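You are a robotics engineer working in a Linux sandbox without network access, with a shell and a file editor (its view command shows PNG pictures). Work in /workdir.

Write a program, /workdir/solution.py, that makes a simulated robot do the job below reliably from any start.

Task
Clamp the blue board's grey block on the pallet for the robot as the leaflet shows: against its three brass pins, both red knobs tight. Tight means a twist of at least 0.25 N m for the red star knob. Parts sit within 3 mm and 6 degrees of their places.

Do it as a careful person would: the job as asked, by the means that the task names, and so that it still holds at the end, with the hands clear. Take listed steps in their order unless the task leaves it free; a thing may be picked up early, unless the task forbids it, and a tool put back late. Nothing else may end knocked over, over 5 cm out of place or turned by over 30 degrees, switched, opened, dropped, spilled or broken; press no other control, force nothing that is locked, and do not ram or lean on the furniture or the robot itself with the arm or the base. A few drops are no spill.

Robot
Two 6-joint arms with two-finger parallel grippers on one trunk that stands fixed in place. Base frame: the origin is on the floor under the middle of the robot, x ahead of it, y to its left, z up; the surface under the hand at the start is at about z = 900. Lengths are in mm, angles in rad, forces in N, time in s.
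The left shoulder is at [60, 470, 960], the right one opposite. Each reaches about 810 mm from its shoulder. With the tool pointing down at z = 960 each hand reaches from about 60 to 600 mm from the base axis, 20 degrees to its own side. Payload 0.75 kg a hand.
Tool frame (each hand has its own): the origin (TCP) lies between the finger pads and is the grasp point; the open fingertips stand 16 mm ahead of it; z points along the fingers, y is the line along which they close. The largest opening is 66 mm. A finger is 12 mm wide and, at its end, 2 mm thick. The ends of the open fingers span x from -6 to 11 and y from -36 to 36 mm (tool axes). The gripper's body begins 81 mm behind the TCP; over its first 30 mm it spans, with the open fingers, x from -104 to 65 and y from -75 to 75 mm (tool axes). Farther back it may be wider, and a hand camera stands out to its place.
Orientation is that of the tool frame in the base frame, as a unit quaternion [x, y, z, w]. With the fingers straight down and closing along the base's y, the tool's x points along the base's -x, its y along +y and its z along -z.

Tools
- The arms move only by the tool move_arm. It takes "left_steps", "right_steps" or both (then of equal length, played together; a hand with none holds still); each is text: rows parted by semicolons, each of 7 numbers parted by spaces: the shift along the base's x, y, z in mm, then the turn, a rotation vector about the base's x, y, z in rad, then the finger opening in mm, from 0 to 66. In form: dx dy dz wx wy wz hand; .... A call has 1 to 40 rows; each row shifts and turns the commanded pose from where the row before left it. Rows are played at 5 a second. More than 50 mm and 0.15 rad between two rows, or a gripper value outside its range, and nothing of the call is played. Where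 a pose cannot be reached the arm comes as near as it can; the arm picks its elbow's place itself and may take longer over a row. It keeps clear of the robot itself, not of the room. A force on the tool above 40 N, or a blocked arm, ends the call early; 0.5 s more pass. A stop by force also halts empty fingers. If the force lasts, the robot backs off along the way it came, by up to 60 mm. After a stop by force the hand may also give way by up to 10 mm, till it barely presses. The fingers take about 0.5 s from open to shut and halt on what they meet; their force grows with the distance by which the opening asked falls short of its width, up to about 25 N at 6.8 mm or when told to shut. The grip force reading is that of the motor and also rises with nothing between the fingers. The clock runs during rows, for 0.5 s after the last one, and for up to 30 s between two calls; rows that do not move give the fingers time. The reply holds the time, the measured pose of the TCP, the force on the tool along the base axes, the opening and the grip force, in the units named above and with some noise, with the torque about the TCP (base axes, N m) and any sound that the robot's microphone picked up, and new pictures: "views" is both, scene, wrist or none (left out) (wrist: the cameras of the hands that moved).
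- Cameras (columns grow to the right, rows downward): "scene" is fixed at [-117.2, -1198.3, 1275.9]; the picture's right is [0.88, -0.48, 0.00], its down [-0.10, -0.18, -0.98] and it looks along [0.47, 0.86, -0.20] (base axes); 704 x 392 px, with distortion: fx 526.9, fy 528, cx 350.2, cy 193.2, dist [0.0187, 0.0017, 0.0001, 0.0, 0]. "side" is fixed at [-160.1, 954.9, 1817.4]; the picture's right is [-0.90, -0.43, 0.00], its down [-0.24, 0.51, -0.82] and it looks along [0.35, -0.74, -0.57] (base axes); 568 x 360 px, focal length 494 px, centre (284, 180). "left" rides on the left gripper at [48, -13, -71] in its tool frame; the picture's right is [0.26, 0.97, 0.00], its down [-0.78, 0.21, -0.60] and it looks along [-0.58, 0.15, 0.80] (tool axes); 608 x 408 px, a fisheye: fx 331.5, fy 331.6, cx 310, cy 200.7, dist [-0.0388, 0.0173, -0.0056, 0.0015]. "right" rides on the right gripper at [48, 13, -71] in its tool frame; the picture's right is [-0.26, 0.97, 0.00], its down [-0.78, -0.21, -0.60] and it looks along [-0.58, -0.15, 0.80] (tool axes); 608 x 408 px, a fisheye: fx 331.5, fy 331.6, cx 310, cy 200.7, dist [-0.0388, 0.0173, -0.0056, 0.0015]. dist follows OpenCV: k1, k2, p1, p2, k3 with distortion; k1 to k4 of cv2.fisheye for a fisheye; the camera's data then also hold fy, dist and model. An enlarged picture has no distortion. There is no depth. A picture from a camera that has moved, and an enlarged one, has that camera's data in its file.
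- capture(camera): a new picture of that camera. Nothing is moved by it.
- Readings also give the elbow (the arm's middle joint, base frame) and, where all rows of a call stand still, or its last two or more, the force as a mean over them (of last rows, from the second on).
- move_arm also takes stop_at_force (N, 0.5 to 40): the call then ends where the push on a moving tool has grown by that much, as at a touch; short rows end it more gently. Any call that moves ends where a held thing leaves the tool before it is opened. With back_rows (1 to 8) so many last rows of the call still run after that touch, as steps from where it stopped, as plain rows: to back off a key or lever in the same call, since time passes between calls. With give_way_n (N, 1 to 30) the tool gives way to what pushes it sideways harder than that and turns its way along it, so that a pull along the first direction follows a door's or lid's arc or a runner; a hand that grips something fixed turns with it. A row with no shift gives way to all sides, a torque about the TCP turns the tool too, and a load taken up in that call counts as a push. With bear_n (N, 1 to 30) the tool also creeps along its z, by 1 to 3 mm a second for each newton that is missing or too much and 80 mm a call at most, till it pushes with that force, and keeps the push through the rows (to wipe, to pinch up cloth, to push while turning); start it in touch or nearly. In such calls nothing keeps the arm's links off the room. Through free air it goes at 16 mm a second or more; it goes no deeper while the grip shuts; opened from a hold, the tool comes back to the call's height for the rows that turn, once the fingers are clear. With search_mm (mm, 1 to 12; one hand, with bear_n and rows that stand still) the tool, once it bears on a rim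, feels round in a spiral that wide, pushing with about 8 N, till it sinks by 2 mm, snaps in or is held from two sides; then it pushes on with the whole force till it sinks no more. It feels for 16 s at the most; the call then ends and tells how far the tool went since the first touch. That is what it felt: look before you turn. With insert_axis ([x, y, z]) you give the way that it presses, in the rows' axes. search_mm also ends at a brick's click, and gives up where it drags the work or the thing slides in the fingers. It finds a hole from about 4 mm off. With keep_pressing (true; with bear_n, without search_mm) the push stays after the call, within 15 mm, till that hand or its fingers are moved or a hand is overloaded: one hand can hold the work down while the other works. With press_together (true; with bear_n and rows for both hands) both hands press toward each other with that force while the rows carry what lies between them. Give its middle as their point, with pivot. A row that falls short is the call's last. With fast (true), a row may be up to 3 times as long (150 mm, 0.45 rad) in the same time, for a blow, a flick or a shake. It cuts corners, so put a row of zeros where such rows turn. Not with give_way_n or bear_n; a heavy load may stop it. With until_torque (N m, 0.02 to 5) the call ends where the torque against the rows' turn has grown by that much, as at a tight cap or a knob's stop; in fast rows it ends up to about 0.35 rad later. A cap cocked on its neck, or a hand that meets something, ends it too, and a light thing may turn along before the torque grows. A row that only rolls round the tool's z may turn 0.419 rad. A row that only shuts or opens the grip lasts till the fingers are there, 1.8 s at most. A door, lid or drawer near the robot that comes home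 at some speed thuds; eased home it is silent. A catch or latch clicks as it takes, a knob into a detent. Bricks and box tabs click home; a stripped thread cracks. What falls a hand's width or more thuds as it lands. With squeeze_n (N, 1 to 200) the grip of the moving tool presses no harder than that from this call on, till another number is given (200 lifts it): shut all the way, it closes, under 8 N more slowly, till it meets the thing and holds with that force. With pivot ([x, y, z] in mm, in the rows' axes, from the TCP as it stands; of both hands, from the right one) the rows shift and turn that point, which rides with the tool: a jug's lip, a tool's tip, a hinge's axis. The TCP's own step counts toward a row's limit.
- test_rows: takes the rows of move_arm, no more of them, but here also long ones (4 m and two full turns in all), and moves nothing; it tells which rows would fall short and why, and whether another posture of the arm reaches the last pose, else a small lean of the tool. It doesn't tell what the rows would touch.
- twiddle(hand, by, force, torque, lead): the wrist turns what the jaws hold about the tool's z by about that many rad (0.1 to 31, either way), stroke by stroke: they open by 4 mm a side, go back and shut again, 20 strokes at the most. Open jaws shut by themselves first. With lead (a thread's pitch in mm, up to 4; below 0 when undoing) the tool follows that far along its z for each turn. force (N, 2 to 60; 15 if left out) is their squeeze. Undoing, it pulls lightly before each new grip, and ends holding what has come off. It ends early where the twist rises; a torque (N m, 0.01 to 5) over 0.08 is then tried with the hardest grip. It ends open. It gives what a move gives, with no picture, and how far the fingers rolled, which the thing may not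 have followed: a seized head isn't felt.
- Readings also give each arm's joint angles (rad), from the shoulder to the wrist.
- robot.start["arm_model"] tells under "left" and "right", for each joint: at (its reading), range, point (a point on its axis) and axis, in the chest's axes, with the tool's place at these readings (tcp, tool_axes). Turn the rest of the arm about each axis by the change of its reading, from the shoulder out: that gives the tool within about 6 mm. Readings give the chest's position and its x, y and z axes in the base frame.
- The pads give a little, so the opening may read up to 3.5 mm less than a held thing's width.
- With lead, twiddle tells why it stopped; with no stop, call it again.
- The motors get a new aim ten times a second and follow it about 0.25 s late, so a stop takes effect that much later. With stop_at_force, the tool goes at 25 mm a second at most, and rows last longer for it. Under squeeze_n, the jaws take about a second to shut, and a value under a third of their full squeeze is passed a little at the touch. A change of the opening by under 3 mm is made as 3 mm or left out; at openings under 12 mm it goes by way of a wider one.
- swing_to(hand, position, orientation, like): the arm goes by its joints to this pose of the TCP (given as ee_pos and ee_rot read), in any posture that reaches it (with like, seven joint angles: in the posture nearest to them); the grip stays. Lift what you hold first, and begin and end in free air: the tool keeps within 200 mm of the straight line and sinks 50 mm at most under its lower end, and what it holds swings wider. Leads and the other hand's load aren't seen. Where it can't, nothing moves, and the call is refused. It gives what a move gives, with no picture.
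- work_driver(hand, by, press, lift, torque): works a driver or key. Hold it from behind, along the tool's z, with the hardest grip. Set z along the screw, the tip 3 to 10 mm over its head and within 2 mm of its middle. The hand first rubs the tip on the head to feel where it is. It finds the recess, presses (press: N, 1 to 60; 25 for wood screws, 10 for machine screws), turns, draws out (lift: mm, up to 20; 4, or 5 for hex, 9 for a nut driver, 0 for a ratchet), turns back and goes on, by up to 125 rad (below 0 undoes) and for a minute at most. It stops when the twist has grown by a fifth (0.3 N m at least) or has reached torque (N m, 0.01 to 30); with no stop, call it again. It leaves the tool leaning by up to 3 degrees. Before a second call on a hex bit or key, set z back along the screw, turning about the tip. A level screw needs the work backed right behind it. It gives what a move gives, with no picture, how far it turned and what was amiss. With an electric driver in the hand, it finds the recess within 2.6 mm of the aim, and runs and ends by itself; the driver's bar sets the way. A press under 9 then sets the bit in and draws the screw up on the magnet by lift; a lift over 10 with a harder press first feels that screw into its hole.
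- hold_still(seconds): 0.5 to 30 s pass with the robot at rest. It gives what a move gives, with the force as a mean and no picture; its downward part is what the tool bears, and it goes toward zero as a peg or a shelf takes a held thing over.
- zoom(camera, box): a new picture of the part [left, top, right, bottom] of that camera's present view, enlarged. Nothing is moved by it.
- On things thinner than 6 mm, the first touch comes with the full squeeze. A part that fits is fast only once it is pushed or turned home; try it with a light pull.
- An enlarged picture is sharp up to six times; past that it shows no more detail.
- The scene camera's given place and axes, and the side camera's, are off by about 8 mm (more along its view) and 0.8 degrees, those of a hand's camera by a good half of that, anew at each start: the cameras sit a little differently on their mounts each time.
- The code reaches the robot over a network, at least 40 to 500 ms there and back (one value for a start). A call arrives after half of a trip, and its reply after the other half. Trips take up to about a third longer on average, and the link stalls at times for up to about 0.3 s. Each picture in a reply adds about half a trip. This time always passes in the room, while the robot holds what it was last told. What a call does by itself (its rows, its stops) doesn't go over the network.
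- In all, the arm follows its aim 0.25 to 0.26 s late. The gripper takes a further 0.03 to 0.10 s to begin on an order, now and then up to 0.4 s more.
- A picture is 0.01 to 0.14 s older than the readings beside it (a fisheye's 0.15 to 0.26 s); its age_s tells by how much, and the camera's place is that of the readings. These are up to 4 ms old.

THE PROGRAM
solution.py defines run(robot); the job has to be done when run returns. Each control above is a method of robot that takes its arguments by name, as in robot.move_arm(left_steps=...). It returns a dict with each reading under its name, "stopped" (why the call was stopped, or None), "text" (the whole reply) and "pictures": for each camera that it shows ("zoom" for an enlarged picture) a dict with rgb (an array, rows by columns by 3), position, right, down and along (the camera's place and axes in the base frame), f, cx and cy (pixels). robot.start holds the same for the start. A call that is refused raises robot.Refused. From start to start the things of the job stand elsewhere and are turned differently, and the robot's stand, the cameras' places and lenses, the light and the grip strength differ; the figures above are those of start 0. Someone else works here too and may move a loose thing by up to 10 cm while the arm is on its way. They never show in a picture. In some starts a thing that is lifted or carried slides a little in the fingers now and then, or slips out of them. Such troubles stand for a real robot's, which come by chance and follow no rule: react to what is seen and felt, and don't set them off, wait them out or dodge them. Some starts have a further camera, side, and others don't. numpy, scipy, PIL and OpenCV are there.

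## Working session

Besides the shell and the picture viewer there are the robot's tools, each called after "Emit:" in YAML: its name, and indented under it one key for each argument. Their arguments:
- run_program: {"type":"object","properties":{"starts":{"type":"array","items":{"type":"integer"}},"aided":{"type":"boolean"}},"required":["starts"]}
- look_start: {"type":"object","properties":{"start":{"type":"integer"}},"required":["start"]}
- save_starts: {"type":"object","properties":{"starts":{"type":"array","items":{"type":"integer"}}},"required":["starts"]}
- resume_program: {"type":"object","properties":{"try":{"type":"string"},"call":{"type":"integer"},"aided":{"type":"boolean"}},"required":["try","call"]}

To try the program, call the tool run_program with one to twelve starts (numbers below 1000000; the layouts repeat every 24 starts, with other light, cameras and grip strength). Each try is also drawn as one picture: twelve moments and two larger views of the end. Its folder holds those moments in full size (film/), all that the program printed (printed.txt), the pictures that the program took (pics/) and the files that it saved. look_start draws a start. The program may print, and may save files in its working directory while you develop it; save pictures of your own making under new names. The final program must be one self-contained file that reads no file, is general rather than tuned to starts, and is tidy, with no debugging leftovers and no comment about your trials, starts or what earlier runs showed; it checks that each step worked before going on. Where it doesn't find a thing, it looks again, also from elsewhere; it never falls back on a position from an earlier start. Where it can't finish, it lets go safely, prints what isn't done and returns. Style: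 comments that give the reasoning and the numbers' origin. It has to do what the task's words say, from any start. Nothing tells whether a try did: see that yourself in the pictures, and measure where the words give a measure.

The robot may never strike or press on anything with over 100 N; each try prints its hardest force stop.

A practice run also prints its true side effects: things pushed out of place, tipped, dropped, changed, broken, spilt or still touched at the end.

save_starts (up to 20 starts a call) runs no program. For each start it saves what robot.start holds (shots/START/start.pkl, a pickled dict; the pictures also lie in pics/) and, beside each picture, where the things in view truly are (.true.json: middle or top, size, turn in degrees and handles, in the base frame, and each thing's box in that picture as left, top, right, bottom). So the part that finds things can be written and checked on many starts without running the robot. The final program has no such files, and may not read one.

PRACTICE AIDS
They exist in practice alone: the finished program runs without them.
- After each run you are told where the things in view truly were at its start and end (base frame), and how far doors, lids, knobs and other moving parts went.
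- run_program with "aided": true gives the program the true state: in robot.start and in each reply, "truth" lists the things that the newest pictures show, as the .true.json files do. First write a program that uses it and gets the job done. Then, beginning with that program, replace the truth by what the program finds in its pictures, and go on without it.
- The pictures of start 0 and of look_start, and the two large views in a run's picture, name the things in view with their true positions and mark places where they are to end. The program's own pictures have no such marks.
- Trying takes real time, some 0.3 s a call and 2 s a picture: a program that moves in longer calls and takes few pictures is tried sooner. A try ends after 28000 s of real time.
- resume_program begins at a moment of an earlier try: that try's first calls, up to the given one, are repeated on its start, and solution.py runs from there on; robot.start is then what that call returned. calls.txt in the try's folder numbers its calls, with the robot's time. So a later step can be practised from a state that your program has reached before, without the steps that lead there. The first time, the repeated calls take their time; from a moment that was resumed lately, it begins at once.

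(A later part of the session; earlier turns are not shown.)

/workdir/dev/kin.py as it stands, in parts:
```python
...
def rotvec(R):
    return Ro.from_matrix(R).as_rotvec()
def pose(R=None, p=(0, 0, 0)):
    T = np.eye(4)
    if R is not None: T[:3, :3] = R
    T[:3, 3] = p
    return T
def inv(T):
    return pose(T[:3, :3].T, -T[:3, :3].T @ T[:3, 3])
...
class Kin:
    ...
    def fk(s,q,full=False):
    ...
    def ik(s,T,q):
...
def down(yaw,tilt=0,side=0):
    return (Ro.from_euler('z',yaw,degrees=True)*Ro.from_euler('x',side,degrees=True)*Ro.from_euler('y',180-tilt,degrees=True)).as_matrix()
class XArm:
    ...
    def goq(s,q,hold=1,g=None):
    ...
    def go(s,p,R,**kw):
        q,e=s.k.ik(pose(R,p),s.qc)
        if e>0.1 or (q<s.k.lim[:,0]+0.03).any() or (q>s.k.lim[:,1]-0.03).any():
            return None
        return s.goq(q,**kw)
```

Emit:
run_program:
  starts: [6]
  aided: true

```text
start 6: the program ran to its end; ended at 535 s after 311 calls; force stops 0; side effects: none; picture: runs/004_start6/film.png
truly, at the start (base frame, mm): brass stop pin middle [282.0, 120.0, 919.0], turned -82.0 degrees; brass stop pin middle [278.0, 90.0, 919.0], turned -91.0 degrees; brass stop pin middle [330.0, 15.0, 925.0], turned -90.0 degrees; small grey block middle [390.0, 65.0, 952.0], turned -90.0 degrees; heel pillar middle [298.0, -180.0, 943.0], turned 133.0 degrees; black clamp strap middle [328.0, -95.0, 933.0], turned -90.0 degrees; heel pillar middle [505.0, 156.0, 943.0], turned -133.0 degrees; black clamp strap middle [388.0, -95.0, 933.0], turned -90.0 degrees; red star knob middle [453.0, -40.0, 935.0], turned -90.0 degrees; red star knob middle [453.0, -120.0, 935.0], turned -90.0 degrees; clamp kit board middle [390.0, -10.0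, 913.0], turned -90.0 degrees; steel pallet middle [460.0, 320.0, 955.0], turned -90.0 degrees; red T-handle vice wrench middle [599.0, -1.0, 912.0], turned -85.0 degrees; swarf tin middle [590.0, -120.0, 925.0], turned -90.0 degrees; swarf curl middle [597.0, -120.0, 909.0], turned -87.0 degrees; pallet leaflet middle [708.0, 278.0, 1033.0], turned -89.0 degrees
truly, at the end (base frame, mm): brass stop pin middle [282.0, 120.0, 919.0], turned -82.0 degrees; brass stop pin middle [278.0, 90.0, 919.0], turned -91.0 degrees; brass stop pin middle [330.0, 15.0, 925.0], turned -90.0 degrees; small grey block middle [390.0, 65.0, 952.0], turned -90.0 degrees; heel pillar middle [298.0, -180.0, 943.0], turned 133.0 degrees; black clamp strap middle [328.0, -95.0, 933.0], turned -90.0 degrees; heel pillar middle [505.0, 156.0, 943.0], turned -133.0 degrees; black clamp strap middle [388.0, -95.0, 933.0], turned -90.0 degrees; red star knob middle [453.0, -40.0, 935.0], turned -90.0 degrees; red star knob middle [453.0, -120.0, 935.0], turned -90.0 degrees; clamp kit board middle [390.0, -10.0, 913.0], turned -90.0 degrees; steel pallet middle [460.0, 320.0, 955.0], turned -90.0 degrees; red T-handle vice wrench middle [599.0, -1.0, 912.0], turned -85.0 degrees; swarf tin middle [590.0, -120.0, 925.0], turned -90.0 degrees; swarf curl middle [597.0, -120.0, 909.0], turned -87.0 degrees; pallet leaflet middle [708.0, 278.0, 1033.0], turned -89.0 degrees
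```

```bash
cd /workdir; python3 -c "import matplotlib; print(matplotlib.__version__)"; pip list 2>/dev/null | head -40; free -g; ls runs
```

```text
               total        used        free      shared  buff/cache   available
Mem:               3           0           3           0           0           3
Swap:              0           0           0
002_start0
003_start6
004_start6Traceback (most recent call last):
  File "<string>", line 1, in <module>
    import matplotlib; print(matplotlib.__version__)
    ^^^^^^^^^^^^^^^^^
ModuleNotFoundError: No module named 'matplotlib'
```

```bash
cd /workdir; cat > a1.py <<'E'
import sys;sys.path.insert(0,'dev')
from kin import *
np.set_printoptions(linewidth=220,suppress=True,precision=1)
st,L=pickle.load(open('runs/004_start6/log.pkl','rb'))
k=Kin(st,'left')
q0=L[0]['qc'];print(q0*1000,(L[0]['q']-q0)*1000)
for j in range(6):
    S=L[1+32*j:33+32*j]
    print(j,'c',np.array([round((l['qc'][j]-q0[j])*1000) for l in S]))
    print(j,'q',np.array([round((l['q'][j]-q0[j])*1000) for l in S]))
    tau=[(k.fk(l['q'],True)[1].T@np.r_[np.array(l['F'])/1000,l['M']])[j] for l in S]
    print('   k',np.polyfit([l['q'][j]-l['qc'][j] for l in S],tau,1).round(3).tolist())
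S=L[193:]
for i in range(0,40,2):
    p=S[i-1] if i else L[192]
    print(np.sign(S[i]['qc']-p['qc']).astype(int),(S[i]['q']-S[i]['qc'])*1000,(S[i+1]['q']-S[i]['q'])*1000, k.fk(S[i]['q'])[:3,3]-S[i]['p'])
print(np.diff([l['t'] for l in L[:20]]))
E
python3 a1.py
```

```text
[ 441.   140.4 1293.3    0.4 1708.7  440.5] [-10.   -4.4   1.7   8.6  -1.7  -7.5]
0 c [  3   6   9  12  15  18  21  24  21  18  15  12   9   6   3   0  -3  -6  -9 -12 -15 -18 -21 -24 -21 -18 -15 -12  -9  -6  -3   0]
0 q [-10  -3   1   4   8  11  15  18  18  16  13  11   9   8   4   1  -8 -10 -12 -13 -17 -19 -24 -27 -27 -27 -20 -19 -15 -12  -8  -3]
   k [10.012, 0.014]
1 c [  3   6   9  12  15  18  21  24  21  18  15  12   9   6   3   0  -3  -6  -9 -12 -15 -18 -21 -24 -21 -18 -15 -12  -9  -6  -3   0]
1 q [ -2   0   0   0  10  14  14  14  14  14  15  15  15  15  14  14  14  14  12   8   7   1   0  -9  -9 -11 -11 -11 -11 -11 -11 -11]
   k [26.872, 0.045]
2 c [  3   6   9  12  15  18  21  24  21  18  15  12   9   6   3   0  -3  -6  -9 -12 -15 -18 -21 -24 -21 -18 -15 -12  -9  -6  -3   0]
2 q [  4   4   6   7  13  16  21  23  23  23  19  14   9   7   6   0   0   0  -1  -8  -8 -10 -15 -17 -17 -17 -17 -17 -14  -5  -5  -5]
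   k [136.291, 0.06]
3 c [  6  12  18  24  30  36  42  48  42  36  30  24  18  12   6   0  -6 -12 -18 -24 -30 -36 -42 -48 -42 -36 -30 -24 -18 -12  -6   0]
3 q [ 10  14  23  28  35  38  45  51  51  51  40  31  31  21  21  10   0   0 -10 -10 -19 -30 -30 -38 -38 -33 -28 -21 -16  -9  -3   3]
   k [10.254, -0.076]
4 c [  6  12  18  24  30  36  42  48  42  36  30  24  18  12   6   0  -6 -12 -18 -24 -30 -36 -42 -48 -42 -36 -30 -24 -18 -12  -6   0]
4 q [  3  12  21  21  29  35  36  45  47  45  40  35  31  15  10  10  -2 -11 -20 -20 -28 -32 -32 -47 -42 -40 -35 -30 -21 -13 -13  -4]
   k [40.635, -0.043]
5 c [  6  12  18  24  30  36  42  48  42  36  30  24  18  12   6   0  -6 -12 -18 -24 -30 -36 -42 -48 -42 -36 -30 -24 -18 -12  -6   0]
5 q [  5   7  14  19  23  26  40  40  40  33  33  26  19  12   3  -2  -2  -5 -11 -25 -25 -37 -37 -42 -42 -42 -35 -33 -30 -14 -14  -9]
   k [-0.458, -0.006]
[-1 -1  1  1 -1 -1] [-10.4  22.4 -23.    9.8  39.   -4.3] [ 0. -1.  0.  0.  0.  0.] [ 0.2 -0.1  0.1]
[ 1 -1 -1 -1  1  1] [ 3.2  3.8 -1.2 -4.5 -1.3  0.5] [0. 0. 0. 0. 0. 0.] [-0.2 -0.4 -0.2]
[ 1  1 -1  1  1 -1] [-13.8   2.8  -0.6  15.1  21.7  -2. ] [ 0.  0. -2.  0.  0.  0.] [-0.1  0.3 -0. ]
[-1 -1  1 -1 -1 -1] [-16.9   9.3 -13.8  19.1  27.6 -14.8] [0. 0. 2. 0. 0. 0.] [0.1 0.4 0.3]
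[ 1  1 -1 -1  1  1] [ -0.6 -10.5  12.7  -8.7  -5.7 -10.5] [ 0.  0. -2.  0.  0.  0.] [-0.2  0.   0.1]
[-1 -1  1  1 -1 -1] [-7.   6.9 -3.6  5.2  4.5 -4.8] [ 0. -2.  0.  0.  0.  0.] [ 0.1  0.1 -0.3]
[-1 -1 -1  1  1 -1] [-15.2  18.8  -5.8  18.8  16.7  -4.7] [ 0. -1. -1.  0.  0.  0.] [ 0.  -0.2  0.1]
[ 1  1 -1 -1  1  1] [ -0.5 -12.5  11.4  -4.3  -3.5  -6.9] [0. 0. 0. 0. 0. 0.] [ 0.  -0.1  0.3]
[-1 -1  1  1  1 -1] [-18.1  16.  -16.9  13.5  23.1   1.6] [ 0. -2.  2.  0.  0.  0.] [0.1 0.2 0.1]
[ 1  1 -1 -1 -1  1] [ -6.6 -12.4   6.1   2.4   9.4  -1.5] [ 0.  0. -2.  0.  0.  0.] [-0.3  0.1  0.2]
[ 1  1 -1 -1  1 -1] [ -7.9 -13.    6.2   5.5   0.7  -3.5] [ 2.  2. -2.  0.  0.  0.] [0.2 0.3 0.1]
[-1 -1  1  1 -1 -1] [-18.1  17.6 -23.6  15.7  34.1 -14.8] [ 0.  0.  0. -2. -1.  2.] [-0.2 -0.  -0.3]
[ 1  1 -1 -1  1  1] [-19.3  -4.2  -9.5  27.7  21.2 -31.3] [ 0.  0.  0.  0. -1.  0.] [ 0.2 -0.   0.5]
[ 1  1 -1  1  1  1] [ -8.5  -5.7   2.7  12.5   3.4 -17.3] [0. 0. 0. 0. 0. 0.] [ 0.1 -0.1  0.7]
[-1 -1  1  1  1  1] [ -2.2   9.3 -11.   -2.9   1.4  -2.7] [0. 0. 1. 0. 0. 0.] [-0.1  0.2  0.1]
[ 1  1  1 -1 -1 -1] [ -4.6 -10.4  -6.4   8.2   5.  -16.5] [ 0.  0.  2. -1.  0.  0.] [ 0.2 -0.2  0. ]
[-1 -1  1  1  1 -1] [ -4.9   8.7 -21.4   1.9   7.    3.9] [0. 0. 0. 0. 0. 0.] [ 0.   0.  -0.2]
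[ 1  1 -1 -1 -1 -1] [-14.  -14.2   7.8  17.6   5.6 -13.9] [ 0.  0.  0.  0. -1.  0.] [0.3 0.1 0.3]
[-1 -1  1  1  1 -1] [-13.5  19.  -22.1   8.5  32.4   5.5] [ 2. -2.  0.  0.  0. -2.] [ 0.1  0.  -0.3]
[ 1  1 -1  1 -1  1] [-10.6  12.4 -16.9  13.7  30.2   3.6] [ 0.  1. -2.  0.  0.  0.] [-0.  -0.   0.5]
[1.  0.9 1.  1.  0.9 1.  1.  0.9 1.  0.9 1.  1.  0.9 1.  1.  0.9 1.  1.  0.9]
```

```bash
cd /workdir; cat > a1.py <<'E'
import sys;sys.path.insert(0,'dev')
from kin import *
np.set_printoptions(linewidth=220,suppress=True,precision=1)
st,L=pickle.load(open('runs/004_start6/log.pkl','rb'))
k=Kin(st,'left')
q0=L[0]['qc']
for l in L[1:20]+L[161:193]:
    J=k.fk(l['q'],True)[1]
    print((l['qc']-q0)*1000,np.round((l['q']-l['qc'])*1000),np.array(l['p'])-k.fk(l['qc'])[:3,3],l['F'],np.round(100*J.T@np.r_[np.array(l['F'])/1000,l['M']]))
E
python3 a1.py
```

```text
[3. 0. 0. 0. 0. 0.] [-13.  -4.   2.   7.  -2.  -7.] [0.7 3.7 1.3] [-1.5, 0.9, -0.6] [-4. -9. 36. -1. 25. -3.]
[6. 0. 0. 0. 0. 0.] [-9. -4.  2.  7.  0. -5.] [0.1 2.4 1. ] [-2.6, 0.6, -0.7] [ 25. -14.  54.  12.  44.  -2.]
[9. 0. 0. 0. 0. 0.] [-8. -4.  2.  7.  1. -5.] [-0.5  2.3  1. ] [-2.8, 1.0, 0.6] [ 13. -71.  21.   7.  51.  -1.]
[12.  0.  0.  0.  0.  0.] [-8. -4.  2.  7.  1. -4.] [-0.5  2.2  1.1] [-1.5, 0.3, 0.4] [ 16. -44.   3.  11.  21.  -1.]
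[15.  0.  0.  0.  0.  0.] [-7. -4.  2.  7.  1. -0.] [-0.8  1.9  0.9] [-1.5, 1.3, -0.5] [-20.  -8.  42.  -6.  35.  -0.]
[18.  0.  0.  0.  0.  0.] [-7. -4.  2.  7.  1. -2.] [-0.7  1.9  1.1] [-1.6, 1.2, 0.1] [-16. -25.  33.  -3.  44.   1.]
[21.  0.  0.  0.  0.  0.] [-6. -4.  2.  7.  1. -2.] [-0.7  1.8  1. ] [-1.6, 0.9, -0.6] [-1.  6. 53. -2. 43. -3.]
[24.  0.  0.  0.  0.  0.] [-6. -4.  2.  7.  1. -2.] [-0.4  1.4  1. ] [-1.3, 1.7, -0.3] [-35. -10.  43. -15.  42.  -2.]
[21.  0.  0.  0.  0.  0.] [-3. -4.  2.  7.  1. -2.] [-0.9  0.3  1. ] [-0.4, 0.6, 0.0] [-13.  -2.  16.  -6.  19.  -1.]
[18.  0.  0.  0.  0.  0.] [-2. -4.  2.  7.  1. -2.] [-1.1  0.3  0.8] [-1.0, 0.6, 0.2] [ -3. -18.  18.   1.  29.  -1.]
[15.  0.  0.  0.  0.  0.] [-2. -4.  2.  7.  1. -4.] [-1.2 -0.   0.9] [-0.8, 0.3, 0.4] [  3. -21.   8.   5.  23.   0.]
[12.  0.  0.  0.  0.  0.] [-1. -4.  2.  5.  1. -4.] [-1.2 -0.3  1. ] [-1.8, 1.2, -0.7] [-13.   1.  56.  -3.  45.   2.]
[9. 0. 0. 0. 0. 0.] [-0. -2.  2.  5.  1. -4.] [-1.5 -0.6  0.8] [-2.2, 1.4, 0.0] [-10. -32.  42.  -2.  53.  -2.]
[6. 0. 0. 0. 0. 0.] [ 2. -2.  2.  5.  0. -4.] [-1.4 -1.   0.9] [-0.2, -0.3, 0.2] [12.  4.  7. 11. 14.  2.]
[3. 0. 0. 0. 0. 0.] [ 1. -2.  4.  5. -2. -4.] [-1.1 -0.5  0.6] [2.1, -1.5, 1.7] [ 18. -23. -80.  11. -40.   0.]
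[0. 0. 0. 0. 0. 0.] [ 1. -2.  4.  5. -2. -4.] [-1.2 -1.1  0.3] [-0.1, -1.0, 1.0] [ 40. -33. -32.  20.  -4.  -2.]
[-3.  0.  0.  0.  0.  0.] [-5. -2.  4.  9. -2. -4.] [-0.6  0.6  0.2] [0.6, -1.5, 0.7] [ 46.  -6. -32.  19. -16.  -2.]
[-6.  0.  0.  0.  0.  0.] [-4. -2.  4.  9. -2. -4.] [-0.6  0.1  0.2] [0.6, 0.0, 0.3] [-12.  -3. -16.  -3. -10.   2.]
[-9.  0.  0.  0.  0.  0.] [-3. -2.  6.  7. -2. -2.] [-0.8  0.1 -0.1] [2.5, -1.0, 2.1] [  -9.  -45. -101.   -4.  -50.    3.]
[0. 0. 0. 0. 0. 6.] [-5. -0.  4.  7. -2. -1.] [-0.   0.2 -0.5] [0.5, -1.1, -0.3] [ 32.  18. -12.  17. -25.  -1.]
[ 0.  0.  0.  0.  0. 12.] [-3. -0.  4.  7. -2. -5.] [-0.1 -0.2 -0.8] [0.7, 0.0, 0.1] [-16.  -5. -22.  -2. -22.   4.]
[ 0.  0.  0.  0.  0. 18.] [-3. -0.  4.  7.  0. -4.] [-0.5  0.2 -0.8] [0.1, 0.0, -1.7] [ 1. 61. 41.  1. -9. -3.]
[ 0.  0.  0.  0.  0. 24.] [-3. -0.  2.  5.  3. -5.] [-1.1  0.6 -0.7] [-2.1, 1.5, -1.9] [-19.  36.  91.  -4.  44.   1.]
[ 0.  0.  0.  0.  0. 30.] [-3. -0.  2. 10.  3. -7.] [-1.3  0.2 -0.6] [-0.2, -0.3, -0.8] [13. 26. 20.  0. -4.  1.]
[ 0.  0.  0.  0.  0. 36.] [ -3.  -0.   2.   9.   5. -10.] [-1.3  0.4 -0.5] [-2.9, 1.5, -2.8] [ -5.  62. 128.  -4.  58.  -0.]
[ 0.  0.  0.  0.  0. 42.] [-3. -0.  2.  9.  5. -2.] [-1.3  0.6 -0.3] [-2.9, 0.5, -2.9] [ 34.  68. 120.  21.  46.  -3.]
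[ 0.  0.  0.  0.  0. 48.] [-3. -0. -0.  9.  5. -8.] [-1.2  0.6 -0.2] [-3.0, 1.5, -2.3] [ -2.  38. 112.   4.  58.  -1.]
[ 0.  0.  0.  0.  0. 42.] [-3. -0. -0.  9.  5. -2.] [-1.2  0.6 -0.2] [1.7, -0.2, 0.4] [-22.  12. -31.  -9. -26.   0.]
[ 0.  0.  0.  0.  0. 36.] [-3. -0. -0.  7.  5. -3.] [-1.1  0.7 -0.2] [-1.6, 0.8, -1.7] [-2. 43. 77.  2. 34. -0.]
[ 0.  0.  0.  0.  0. 30.] [-3. -0. -0.  7.  5.  3.] [-1.1  0.7 -0.2] [0.1, 0.1, 0.5] [ -5. -20. -16.   1.  -1.  -0.]
[ 0.  0.  0.  0.  0. 24.] [-3.  1. -0.  7.  5.  2.] [-1.   0.8 -0.3] [-0.1, -0.5, 0.7] [ 18. -25. -22.  14.  -1.   2.]
[ 0.  0.  0.  0.  0. 18.] [-3.  1. -0.  5.  5.  1.] [-1.   0.9 -0.3] [0.3, -0.3, 0.4] [  7.  -6. -14.   3.  -3.  -1.]
[ 0.  0.  0.  0.  0. 12.] [-3.  1. -0.  5.  5. -0.] [-0.9  1.  -0.3] [0.5, -0.4, 0.8] [  7. -23. -33.   6. -11.  -1.]
[0. 0. 0. 0. 0. 6.] [-6.  1. -0. 10.  5. -3.] [-0.9  1.1 -0.4] [0.9, 0.3, 1.4] [-28. -40. -46. -18.  -7.   2.]
[0. 0. 0. 0. 0. 0.] [-6.  1. -0.  9.  5. -2.] [-1.   1.2 -0.2] [0.0, 0.3, 0.1] [-13.   1.   6.  -1.   9.   2.]
[ 0.  0.  0.  0.  0. -6.] [-6.  1.  2.  9.  5.  4.] [-1.   1.2 -0.3] [0.2, -0.6, 0.0] [21.  9. -4.  8. -6. -3.]
[  0.   0.   0.   0.   0. -12.] [-5.  1.  2.  9.  5.  7.] [-1.1  0.9 -0.3] [-2.0, 1.6, -0.6] [-23.  -8.  58. -11.  50.  -1.]
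[  0.   0.   0.   0.   0. -18.] [-5.  1. -0.  7.  5.  7.] [-1.   1.  -0.3] [-0.3, -0.3, -0.1] [18.  3.  6. 13.  4. -2.]
[  0.   0.   0.   0.   0. -24.] [-5.  1.  2.  7.  5. -1.] [-1.   1.1 -0.3] [-0.5, 0.7, 1.2] [-21. -55. -22.  -3.  17.   4.]
[  0.   0.   0.   0.   0. -30.] [-5.  1.  2.  7.  5.  5.] [-1.   1.1 -0.4] [0.3, 0.5, 0.7] [-22. -28. -23.  -9.  -2.  -1.]
[  0.   0.   0.   0.   0. -36.] [-6.  1.  2.  9.  5. -1.] [-1.   1.1 -0.4] [1.1, 0.3, 0.6] [-24. -12. -32. -12. -17.  -5.]
[  0.   0.   0.   0.   0. -42.] [-6.  1.  2.  9.  5.  5.] [-1.   1.1 -0.4] [-0.8, 0.0, -0.6] [16.  8. 23. 11.  8. -2.]
[  0.   0.   0.   0.   0. -48.] [-6.  1. -0.  7.  5.  6.] [-0.9  1.2 -0.3] [-0.7, 0.4, -1.0] [-2. 17. 30.  3.  4. -1.]
[  0.   0.   0.   0.   0. -42.] [-6.  1. -0.  7.  5. -0.] [-0.9  1.2 -0.3] [-1.9, 0.9, -1.8] [ 1. 37. 79.  4. 34. -1.]
[  0.   0.   0.   0.   0. -36.] [-6.  1. -0.  7.  5. -6.] [-0.8  1.3 -0.2] [-1.9, -0.3, -0.8] [40.  3. 41. 26. 24.  3.]
[  0.   0.   0.   0.   0. -30.] [-6.  1. -0.  7.  5. -5.] [-0.8  1.4 -0.2] [-0.4, 0.0, 0.0] [ 5. -1. 10.  9. 11.  2.]
[  0.   0.   0.   0.   0. -24.] [-6.  1. -0. 10.  5. -9.] [-0.9  1.1 -0.2] [-1.5, 1.0, -1.2] [-7. 21. 60. -9. 32. -4.]
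[  0.   0.   0.   0.   0. -18.] [ -6.   1.  -0.   9.   5. -12.] [-0.8  1.2 -0.2] [-2.0, 0.0, -0.9] [35.  8. 51. 21. 32. -1.]
[  0.   0.   0.   0.   0. -12.] [-6.  1. -0.  9.  5. -2.] [-0.8  1.4 -0.1] [-1.2, 1.0, -1.2] [-17.  23.  54.  -4.  25.   1.]
[ 0.  0.  0.  0.  0. -6.] [-6.  1. -0.  9.  5. -8.] [-0.7  1.4 -0.1] [-0.9, 0.1, -0.6] [14.  6. 25. 11. 11. -2.]
[0. 0. 0. 0. 0. 0.] [-6.  1. -0.  9.  5. -9.] [-0.7  1.5  0. ] [-1.3, 0.1, -0.4] [20. -3. 28. 11. 21. -2.]
```

```bash
cd /workdir; cat > a1.py <<'E'
import sys;sys.path.insert(0,'dev')
from kin import *
np.set_printoptions(linewidth=220,suppress=True,precision=1)
st,L=pickle.load(open('runs/004_start6/log.pkl','rb'))
k=Kin(st,'left')
for i in range(193,241,2):
    l=L[i];Tc=k.fk(l['qc']);T=k.fk(l['q']);Tp=k.fk(L[i-1]['qc'])
    print(np.round(Tc[:3,3]-Tp[:3,3]),np.round(np.degrees(rotvec(Tc[:3,:3]@Tp[:3,:3].T))),'z',np.round(Tc[:3,2]*10),'err',np.array(l['p'])-Tc[:3,3],np.degrees(rotvec(T[:3,:3]@Tc[:3,:3].T)),l['F'])
E
python3 a1.py
```

```text
[-43.  34. -17.] [ -3. -29. -89.] z [ 3. -3. -9.] err [ 0.2  0.9 -1.3] [ 0.   2.1 -0.2] [3.6, -0.9, 0.8]
[-6. 92. 40.] [-44.  15. 132.] z [ 5.  1. -9.] err [ 1.2 -0.1 -0.3] [ 0.3  0.  -0.1] [3.2, -0.9, 2.1]
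[  50. -139.   15.] [  25.   -6. -112.] z [ 2. -3. -9.] err [-1.9  3.1 -1.4] [-0.3  1.5  0.2] [-4.2, 1.1, -2.6]
[-112.   78.  -56.] [10. -0. -7.] z [  2.  -2. -10.] err [-1.1  0.7  1.3] [-0.5  1.4 -0.1] [2.0, -1.4, 2.6]
[63. -8. 78.] [  0.  -1. 128.] z [  0.   3. -10.] err [-1.   2.8  0.2] [ 0.4 -0.2 -0.5] [-2.1, 2.0, -3.2]
[ 15.   1. -69.] [-16.  -2. -39.] z [  1.  -1. -10.] err [ 0.9  1.  -1. ] [-0.1  0.5  0.1] [2.9, -0.9, 1.7]
[-41. 100.  64.] [  0.  -2. -54.] z [  0.  -2. -10.] err [ 1.1  1.2 -3.1] [-1.2  1.5  0.2] [0.4, -0.9, -1.9]
[  22. -110.  -43.] [12. 19. 79.] z [ -2.  -0. -10.] err [-2.5  1.9  0.6] [ 0.1 -0.3 -0.3] [-3.6, 0.7, -2.3]
[-102.   99.   32.] [-28. -34. -90.] z [ 0. -5. -9.] err [0.9 2.2 3.1] [-1.   0.8  0.3] [2.4, 0.8, 1.4]
[  50. -136.  -27.] [ 7. 32. 72.] z [ 0. -3. -9.] err [-3.2  2.7  1.4] [-0.1  0.2  0.1] [-3.1, 1.4, -1.0]
[ 14.  10. -29.] [ 25.   2. -32.] z [ -1.   1. -10.] err [-2.   2.4  2.1] [-0.5 -0.1  0.2] [-2.1, 0.9, -1.6]
[-41. 149.  22.] [ -2. -20. -74.] z [ 3. -1. -9.] err [-0.2  0.9  3.2] [-0.8  1.4 -0.2] [1.8, 1.0, 2.8]
[48.  2. 11.] [ 2. -2. 48.] z [ 3.  2. -9.] err [-4.3  0.9  1.4] [-1.   1.  -0.5] [-2.1, 0.8, -2.2]
[102. -99.  21.] [-6.  7. 12.] z [  2.   2. -10.] err [-1.9  1.7  0.2] [-0.5  0.4 -0.6] [-3.1, 2.1, -3.0]
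[-107.   55.   -4.] [-9. 20. 68.] z [ -3.  -1. -10.] err [3.1 0.7 0. ] [ 0.1 -0.   0. ] [3.8, -1.0, 1.7]
[103.  47. -56.] [ 36. -24. -20.] z [ 2.  5. -8.] err [-1.6  0.9  4.7] [-0.5 -0.1 -0.3] [-1.4, 1.2, 1.3]
[-156.    1.   70.] [-38.   3.  -4.] z [  2.  -1. -10.] err [2.4 1.1 4.9] [-0.1 -0.3  0.4] [2.2, 0.4, 2.2]
[131. -10. -50.] [ 28.   8. -42.] z [  1.   3. -10.] err [-5.1  2.2  1.2] [-0.9  0.3  0.1] [-2.9, 0.0, -1.2]
[-152.  -38.   28.] [-38.  19. -73.] z [-3. -3. -9.] err [0.6 2.1 4.2] [-0.4  1.6  0.4] [3.2, 0.8, 1.0]
[143. -44.  25.] [-6. -3.  8.] z [-2. -4. -9.] err [-1.1  2.6  1.5] [-0.5  1.4 -0.2] [-3.8, -1.0, -2.5]
[-83. -16.   3.] [26. 17. 66.] z [ -1.  -2. -10.] err [2.7 0.9 0. ] [-0.6  0.8 -0.1] [3.0, -0.6, 1.8]
[109. -41. -67.] [  4. -21. -39.] z [  1.  -1. -10.] err [-1.8  1.   4.2] [-0.9  0.7  0.2] [0.2, 0.1, 1.1]
[-16.  67.  13.] [ -5. -11.  18.] z [ 4. -1. -9.] err [-0.   0.1 -2.9] [-0.6  1.4 -0.5] [3.5, -0.8, 1.7]
[ 30. -38.  21.] [-19.   3.  27.] z [ 4. -2. -9.] err [-4.   2.6 -0.5] [-0.4  0.5 -0.4] [-2.8, 0.9, -1.3]
```

```bash
cd /workdir; cat >> dev/kin.py <<'E'
def fish_px(c,xy):
    xy=np.atleast_2d(xy);r=np.hypot(xy[:,0],xy[:,1])+1e-12;th=np.arctan(r);k=c['dist']
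    td=th*(1+k[0]*th**2+k[1]*th**4+k[2]*th**6+k[3]*th**8)
    return np.c_[c['cx']+c['f']*xy[:,0]*td/r,c['cy']+c['fy']*xy[:,1]*td/r]
def campose(c):
    u,_,vt=np.linalg.svd(np.array([c['right'],c['down'],c['along']]).T)
    return pose(u@vt,c['position'])
E
cat > a1.py <<'E'
import sys,json;sys.path.insert(0,'dev')
from kin import *
c=json.load(open('runs/003_start6/pics/002_left.json'))
K=np.array([[c['f'],0,c['cx']],[0,c['fy'],c['cy']],[0,0,1]])
for f,b in [('runs/003_start6/pics/003_zoom.json',[100,0,500,300]),('runs/003_start6/pics/035_zoom.json',[200,80,420,260]),('runs/002_start0/pics/005_zoom.json',[220,0,600,200])]:
    z=json.load(open(f))
    P=np.array([[b[0],b[1]],[b[2],b[1]],[b[0],b[3]],[b[2],b[3]]],float)
    print(cv2.fisheye.undistortPoints(P[None],K,np.array(c['dist']))[0].round(3).tolist(), np.round([-z['cx']/z['f'],-z['cy']/z['f'],(608-z['cx'])/z['f'],(608-z['cy'])/z['f']],3),z['f'])
for s in range(12):
    st=pickle.load(open(f'shots/{s}/start.pkl','rb'))
    for h in('left','right'):
        c=st['pictures'][h];T=pose(Ro.from_quat(st[h+'_ee_rot']).as_matrix(),st[h+'_ee_pos']);X=inv(T)@campose(c)
        if s<2 or h=='left': print(s,h,X[:3,3].round(1),X[:3,:3].round(3).tolist(),c['f'],c['cx'],c['cy'],st['pictures']['scene']['position'],st['pictures']['scene']['f'])
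E
python3 a1.py
```

```text
[[-0.904, -0.864], [0.785, -0.829], [-0.78, 0.369], [0.682, 0.356]] [-0.903 -1.091  0.785  0.597] 360.1
[[-0.365, -0.401], [0.365, -0.401], [-0.351, 0.189], [0.351, 0.189]] [-0.365 -0.471  0.365  0.259] 832.8
[[-0.326, -0.727], [1.595, -1.103], [-0.279, -0.002], [1.247, -0.003]] [-0.325 -1.512  1.596  0.409] 316.5
0 left [ 49.1 -12.  -70.2] [[0.256, -0.776, -0.577], [0.967, 0.205, 0.152], [0.001, -0.597, 0.803]] 331.5 310.0 200.7 [ -117.2 -1198.3  1275.9] 526.9
0 right [ 47.4  13.4 -70. ] [[-0.258, -0.776, -0.576], [0.966, -0.207, -0.155], [0.001, -0.596, 0.803]] 331.5 310.0 200.7 [ -117.2 -1198.3  1275.9] 526.9
1 left [ 47.2 -13.3 -70.3] [[0.256, -0.777, -0.575], [0.967, 0.205, 0.154], [-0.002, -0.596, 0.803]] 331.5 310.0 200.7 [ 200.5 -887.4 1300.8] 526.9
1 right [ 48.6  12.8 -70.3] [[-0.257, -0.776, -0.576], [0.966, -0.206, -0.153], [0.0, -0.596, 0.803]] 331.5 310.0 200.7 [ 200.5 -887.4 1300.8] 526.9
2 left [ 47.  -12.4 -70.3] [[0.256, -0.777, -0.575], [0.967, 0.206, 0.152], [-0.0, -0.595, 0.804]] 331.5 310.0 200.7 [  51.1 1078.2 1517.7] 526.9
3 left [ 48.3 -13.5 -70.5] [[0.257, -0.776, -0.577], [0.967, 0.205, 0.154], [-0.001, -0.597, 0.802]] 331.5 310.0 200.7 [  54.5 -819.5 1339.6] 526.9
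4 left [ 46.8 -13.3 -70.2] [[0.255, -0.776, -0.576], [0.967, 0.205, 0.152], [-0.0, -0.596, 0.803]] 331.5 310.0 200.7 [  87.  1140.8 1569.7] 526.9
5 left [ 47.  -13.7 -70.4] [[0.258, -0.776, -0.576], [0.966, 0.206, 0.155], [-0.002, -0.596, 0.803]] 331.5 310.0 200.7 [ 252.1  743.4 1441.7] 526.9
6 left [ 47.5 -11.5 -70.2] [[0.255, -0.776, -0.577], [0.967, 0.204, 0.153], [-0.001, -0.597, 0.802]] 331.5 310.0 200.7 [  -61.4 -1038.4  1317.2] 526.9
7 left [ 49.4 -11.9 -70. ] [[0.256, -0.775, -0.577], [0.967, 0.205, 0.155], [-0.002, -0.597, 0.802]] 331.5 310.0 200.7 [ -27.2 1156.9 1526.3] 526.9
8 left [ 46.9 -13.7 -70.6] [[0.257, -0.776, -0.577], [0.966, 0.207, 0.152], [0.001, -0.596, 0.803]] 331.5 310.0 200.7 [  94.   836.1 1349.8] 526.9
9 left [ 47.4 -11.9 -70.6] [[0.256, -0.776, -0.576], [0.967, 0.206, 0.152], [0.001, -0.596, 0.803]] 331.5 310.0 200.7 [ 120.9 -867.2 1254.2] 526.9
10 left [ 48.3 -14.1 -70.2] [[0.256, -0.776, -0.577], [0.967, 0.206, 0.152], [0.001, -0.597, 0.802]] 331.5 310.0 200.7 [ 283.4  866.2 1382.2] 526.9
11 left [ 48.2 -14.  -70.5] [[0.258, -0.775, -0.577], [0.966, 0.207, 0.153], [0.001, -0.597, 0.802]] 331.5 310.0 200.7 [ 180.8 -783.9 1444.9] 444.5
```

```bash
cd /workdir; cat > dev/e2.py <<'E'
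LOG=[]
def shot(robot,a,tag,target=None,half=0.75,centre=None):
    c=robot.start['pictures'][a.h]
    X=inv(pose(Ro.from_quat(robot.start[a.h+'_ee_rot']).as_matrix(),robot.start[a.h+'_ee_pos']))@campose(c)
    if centre is None:
        v=(inv(a.k.fk(a.q)@X)@np.r_[target,1])[:3];centre=v[:2]/v[2]
    P=fish_px(c,np.array(centre)+half*np.array([[-1,-1],[1,-1],[-1,1],[1,1]]))
    b=[max(P[0,0],P[2,0],0),max(P[0,1],P[1,1],0),min(P[1,0],P[3,0],608),min(P[2,1],P[3,1],408)]
    r=robot.zoom(camera=a.h,box=[int(round(v)) for v in b])
    LOG.append(dict(tag=tag,h=a.h,q=a.q.copy(),pic=r['pictures']['zoom'],last={k:v for k,v in a.last.items() if k not in('pictures','truth','text')}))
def run(robot):
    tr={t['name']:t for t in robot.start['truth']}
    B=np.array(tr['clamp kit board']['centre']);B[2]=920
    P=np.array(tr['steel pallet']['centre']);P[2]=920
    rng=np.random.default_rng(1)
    for h,C in(('left',P),('right',B)):
        a=XArm(robot,h);q0=a.qc.copy()
        for g in (66,45,25,0,66):
            a.goq(a.qc,hold=3,g=g);shot(robot,a,'fing%d'%g,centre=[0,0.1],half=0.85)
        n=0
        while n<14:
            t=C+[rng.uniform(-30,10),rng.uniform(-70,70),0]
            R=down(rng.uniform(-100,100) if n%2 else rng.uniform(-30,30),rng.uniform(-25,20),rng.uniform(-25,25))
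            p=t-R@np.array([0.05,0,1])*rng.uniform(130,230)
            if p[2]<1060 or p[0]>500: continue
            q,e=a.k.ik(pose(R,p),a.qc)
            if q[2]<0.25: continue
            if not a.go(p,R,hold=2): continue
            shot(robot,a,'view',t,0.75);n+=1
        a.goq(q0)
        if h=='left':
            a.go([300,470,1160],down(0))
    pickle.dump((robot.start,LOG),open('log.pkl','wb'))
E
cat dev/kin.py dev/e2.py > solution.py
```

```text
(no output)
```

Emit:
run_program:
  starts: [6,7,4]
  aided: true

```text
start 6: the program ran to its end; ended at 162 s after 79 calls; force stops 0; side effects: none; picture: runs/005_start6/film.png
truly, at the start (base frame, mm): brass stop pin middle [282.0, 120.0, 919.0], turned -82.0 degrees; brass stop pin middle [278.0, 90.0, 919.0], turned -91.0 degrees; brass stop pin middle [330.0, 15.0, 925.0], turned -90.0 degrees; small grey block middle [390.0, 65.0, 952.0], turned -90.0 degrees; heel pillar middle [298.0, -180.0, 943.0], turned 133.0 degrees; black clamp strap middle [328.0, -95.0, 933.0], turned -90.0 degrees; heel pillar middle [505.0, 156.0, 943.0], turned -133.0 degrees; black clamp strap middle [388.0, -95.0, 933.0], turned -90.0 degrees; red star knob middle [453.0, -40.0, 935.0], turned -90.0 degrees; red star knob middle [453.0, -120.0, 935.0], turned -90.0 degrees; clamp kit board middle [390.0, -10.0, 913.0], turned -90.0 degrees; steel pallet middle [460.0, 320.0, 955.0], turned -90.0 degrees; red T-handle vice wrench middle [599.0, -1.0, 912.0], turned -85.0 degrees; swarf tin middle [590.0, -120.0, 925.0], turned -90.0 degrees; swarf curl middle [597.0, -120.0, 909.0], turned -87.0 degrees; pallet leaflet middle [708.0, 278.0, 1033.0], turned -89.0 degrees
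truly, at the end (base frame, mm): brass stop pin middle [282.0, 120.0, 919.0], turned -82.0 degrees; brass stop pin middle [278.0, 90.0, 919.0], turned -91.0 degrees; brass stop pin middle [330.0, 15.0, 925.0], turned -90.0 degrees; small grey block middle [390.0, 65.0, 952.0], turned -90.0 degrees; heel pillar middle [298.0, -180.0, 943.0], turned 133.0 degrees; black clamp strap middle [328.0, -95.0, 933.0], turned -90.0 degrees; heel pillar middle [505.0, 156.0, 943.0], turned -133.0 degrees; black clamp strap middle [388.0, -95.0, 933.0], turned -90.0 degrees; red star knob middle [453.0, -40.0, 935.0], turned -90.0 degrees; red star knob middle [453.0, -120.0, 935.0], turned -90.0 degrees; clamp kit board middle [390.0, -10.0, 913.0], turned -90.0 degrees; steel pallet middle [460.0, 320.0, 955.0], turned -90.0 degrees; red T-handle vice wrench middle [599.0, -1.0, 912.0], turned -85.0 degrees; swarf tin middle [590.0, -120.0, 925.0], turned -90.0 degrees; swarf curl middle [597.0, -120.0, 909.0], turned -87.0 degrees; blue shop rag middle [622.0, 618.0, 901.0], its own corners [[506.0, 727.0, 901.0], [512.0, 509.0, 901.0], [732.0, 514.0, 901.0], [726.0, 731.0, 901.0]], 100% lying open

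start 7: the program ran to its end; ended at 186 s after 79 calls; force stops 0; side effects: none; picture: runs/005_start7/film.png
truly, at the start (base frame, mm): brass stop pin middle [341.0, 110.0, 919.0], turned -73.0 degrees; brass stop pin middle [325.0, 21.0, 919.0], turned -12.0 degrees; brass stop pin middle [326.0, -28.0, 919.0], turned -14.0 degrees; small grey block middle [440.0, 15.0, 952.0], turned -90.0 degrees; heel pillar middle [498.0, 128.0, 926.0], turned 117.0 degrees; black clamp strap middle [378.0, -145.0, 933.0], turned -90.0 degrees; heel pillar middle [500.0, 0.0, 952.0], turned -90.0 degrees; black clamp strap middle [438.0, -145.0, 933.0], turned -90.0 degrees; red star knob middle [503.0, -90.0, 935.0], turned -90.0 degrees; red star knob middle [503.0, -170.0, 935.0], turned -90.0 degrees; clamp kit board middle [440.0, -60.0, 913.0], turned -90.0 degrees; steel pallet middle [510.0, 270.0, 955.0], turned -90.0 degrees; red T-handle vice wrench middle [649.0, -51.0, 912.0], turned -85.0 degrees; swarf curl middle [620.0, -170.0, 909.0], turned -99.0 degrees; swarf curl middle [633.0, -173.0, 909.0], turned -93.0 degrees; swarf tin middle [640.0, -170.0, 925.0], turned -90.0 degrees
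truly, at the end (base frame, mm): brass stop pin middle [341.0, 110.0, 919.0], turned -73.0 degrees; brass stop pin middle [325.0, 21.0, 919.0], turned -12.0 degrees; brass stop pin middle [326.0, -28.0, 919.0], turned -14.0 degrees; small grey block middle [440.0, 15.0, 952.0], turned -90.0 degrees; heel pillar middle [498.0, 128.0, 926.0], turned 117.0 degrees; black clamp strap middle [378.0, -145.0, 933.0], turned -90.0 degrees; heel pillar middle [500.0, 0.0, 952.0], turned -90.0 degrees; black clamp strap middle [438.0, -145.0, 933.0], turned -90.0 degrees; red star knob middle [503.0, -90.0, 935.0], turned -90.0 degrees; red star knob middle [503.0, -170.0, 935.0], turned -90.0 degrees; clamp kit board middle [440.0, -60.0, 913.0], turned -90.0 degrees; steel pallet middle [510.0, 270.0, 955.0], turned -90.0 degrees; red T-handle vice wrench middle [649.0, -51.0, 912.0], turned -85.0 degrees; swarf curl middle [620.0, -170.0, 909.0], turned -99.0 degrees; swarf curl middle [633.0, -173.0, 909.0], turned -93.0 degrees; swarf tin middle [640.0, -170.0, 925.0], turned -90.0 degrees

start 4: the program ran to its end; ended at 195 s after 79 calls; force stops 0; side effects: none; picture: runs/005_start4/film.png
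truly, at the start (base frame, mm): brass stop pin middle [330.0, 15.0, 925.0], turned -90.0 degrees; brass stop pin middle [330.0, -35.0, 925.0], turned -90.0 degrees; brass stop pin middle [278.0, -102.0, 919.0], turned -116.0 degrees; small grey block middle [390.0, -35.0, 952.0], turned -90.0 degrees; heel pillar middle [501.0, 58.0, 943.0], turned 93.0 degrees; black clamp strap middle [328.0, -195.0, 933.0], turned -90.0 degrees; heel pillar middle [489.0, -279.0, 943.0], turned 83.0 degrees; black clamp strap middle [388.0, -195.0, 933.0], turned -90.0 degrees; red star knob middle [453.0, -140.0, 935.0], turned -90.0 degrees; red star knob middle [453.0, -220.0, 935.0], turned -90.0 degrees; clamp kit board middle [390.0, -110.0, 913.0], turned -90.0 degrees; steel pallet middle [460.0, 220.0, 955.0], turned -90.0 degrees; red T-handle vice wrench middle [599.0, -101.0, 912.0], turned -85.0 degrees; swarf tin middle [590.0, -220.0, 925.0], turned -90.0 degrees; swarf curl middle [610.0, -223.0, 909.0], turned -81.0 degrees; paint brush middle [580.0, -410.0, 908.0], turned -82.0 degrees
truly, at the end (base frame, mm): brass stop pin middle [330.0, 15.0, 925.0], turned -90.0 degrees; brass stop pin middle [330.0, -35.0, 925.0], turned -90.0 degrees; brass stop pin middle [278.0, -102.0, 919.0], turned -116.0 degrees; small grey block middle [390.0, -35.0, 952.0], turned -90.0 degrees; heel pillar middle [501.0, 58.0, 943.0], turned 93.0 degrees; black clamp strap middle [328.0, -195.0, 933.0], turned -90.0 degrees; heel pillar middle [489.0, -279.0, 943.0], turned 83.0 degrees; black clamp strap middle [388.0, -195.0, 933.0], turned -90.0 degrees; red star knob middle [453.0, -140.0, 935.0], turned -90.0 degrees; red star knob middle [453.0, -220.0, 935.0],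 turned -90.0 degrees; clamp kit board middle [390.0, -110.0, 913.0], turned -90.0 degrees; red T-handle vice wrench middle [599.0, -101.0, 912.0], turned -85.0 degrees; swarf tin middle [590.0, -220.0, 925.0], turned -90.0 degrees; swarf curl middle [610.0, -223.0, 909.0], turned -81.0 degrees; steel pallet middle [460.0, 220.0, 955.0], turned -90.0 degrees; paint brush middle [580.0, -410.0, 908.0], turned -82.0 degrees
```

```bash
cd /workdir; ls -l --time-style=full-iso runs/*/log.pkl
```

```text
-rw-r--r-- 1 agent agent  7435389 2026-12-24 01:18:19.440934300 +0000 runs/003_start6/log.pkl
-rw-r--r-- 1 agent agent  3027069 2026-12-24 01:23:24.880920583 +0000 runs/004_start6/log.pkl
-rw-r--r-- 1 agent agent 45139752 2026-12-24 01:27:16.500910182 +0000 runs/005_start4/log.pkl
-rw-r--r-- 1 agent agent 45139709 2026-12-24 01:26:58.728910980 +0000 runs/005_start6/log.pkl
-rw-r--r-- 1 agent agent 45139699 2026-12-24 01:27:08.264910552 +0000 runs/005_start7/log.pkl
```

```bash
cd /workdir; df -h . | tail -1; cat > dev/viz.py <<'E'
import cv2,numpy as np
def grid(ims,out='/workdir/m.png',cols=4,size=400,labels=None):
    T=[]
    for k,i in enumerate(ims):
        if i.ndim==2: i=np.dstack([i]*3)
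        i=np.ascontiguousarray(np.clip(i,0,255).astype(np.uint8))
        s=size/max(i.shape[:2]);i=cv2.resize(i,None,fx=s,fy=s,interpolation=cv2.INTER_AREA if s<1 else cv2.INTER_CUBIC)
        cv2.putText(i,str(labels[k] if labels else k),(3,14),0,0.5,(0,255,0),1)
        T.append(i)
    h=max(t.shape[0] for t in T);w=max(t.shape[1] for t in T);cols=min(cols,len(T))
    M=np.zeros((h*((len(T)+cols-1)//cols),w*cols,3),np.uint8)
    for k,t in enumerate(T): M[k//cols*h:k//cols*h+t.shape[0],k%cols*w:k%cols*w+t.shape[1]]=t
    cv2.imwrite(out,M[...,::-1])
E
cat > a1.py <<'E'
import sys,json;sys.path.insert(0,'dev')
from kin import *;from viz import *
st,L=pickle.load(open('runs/005_start7/log.pkl','rb'))
I=[0,2,3,5,6,7,8,9,10,11,24,25,26,27,28,29]
grid([L[i]['pic']['rgb'] for i in I],labels=I,size=420)
E
python3 a1.py
```

```text
/dev/vda        252G  1.6G   80G   2% /
```

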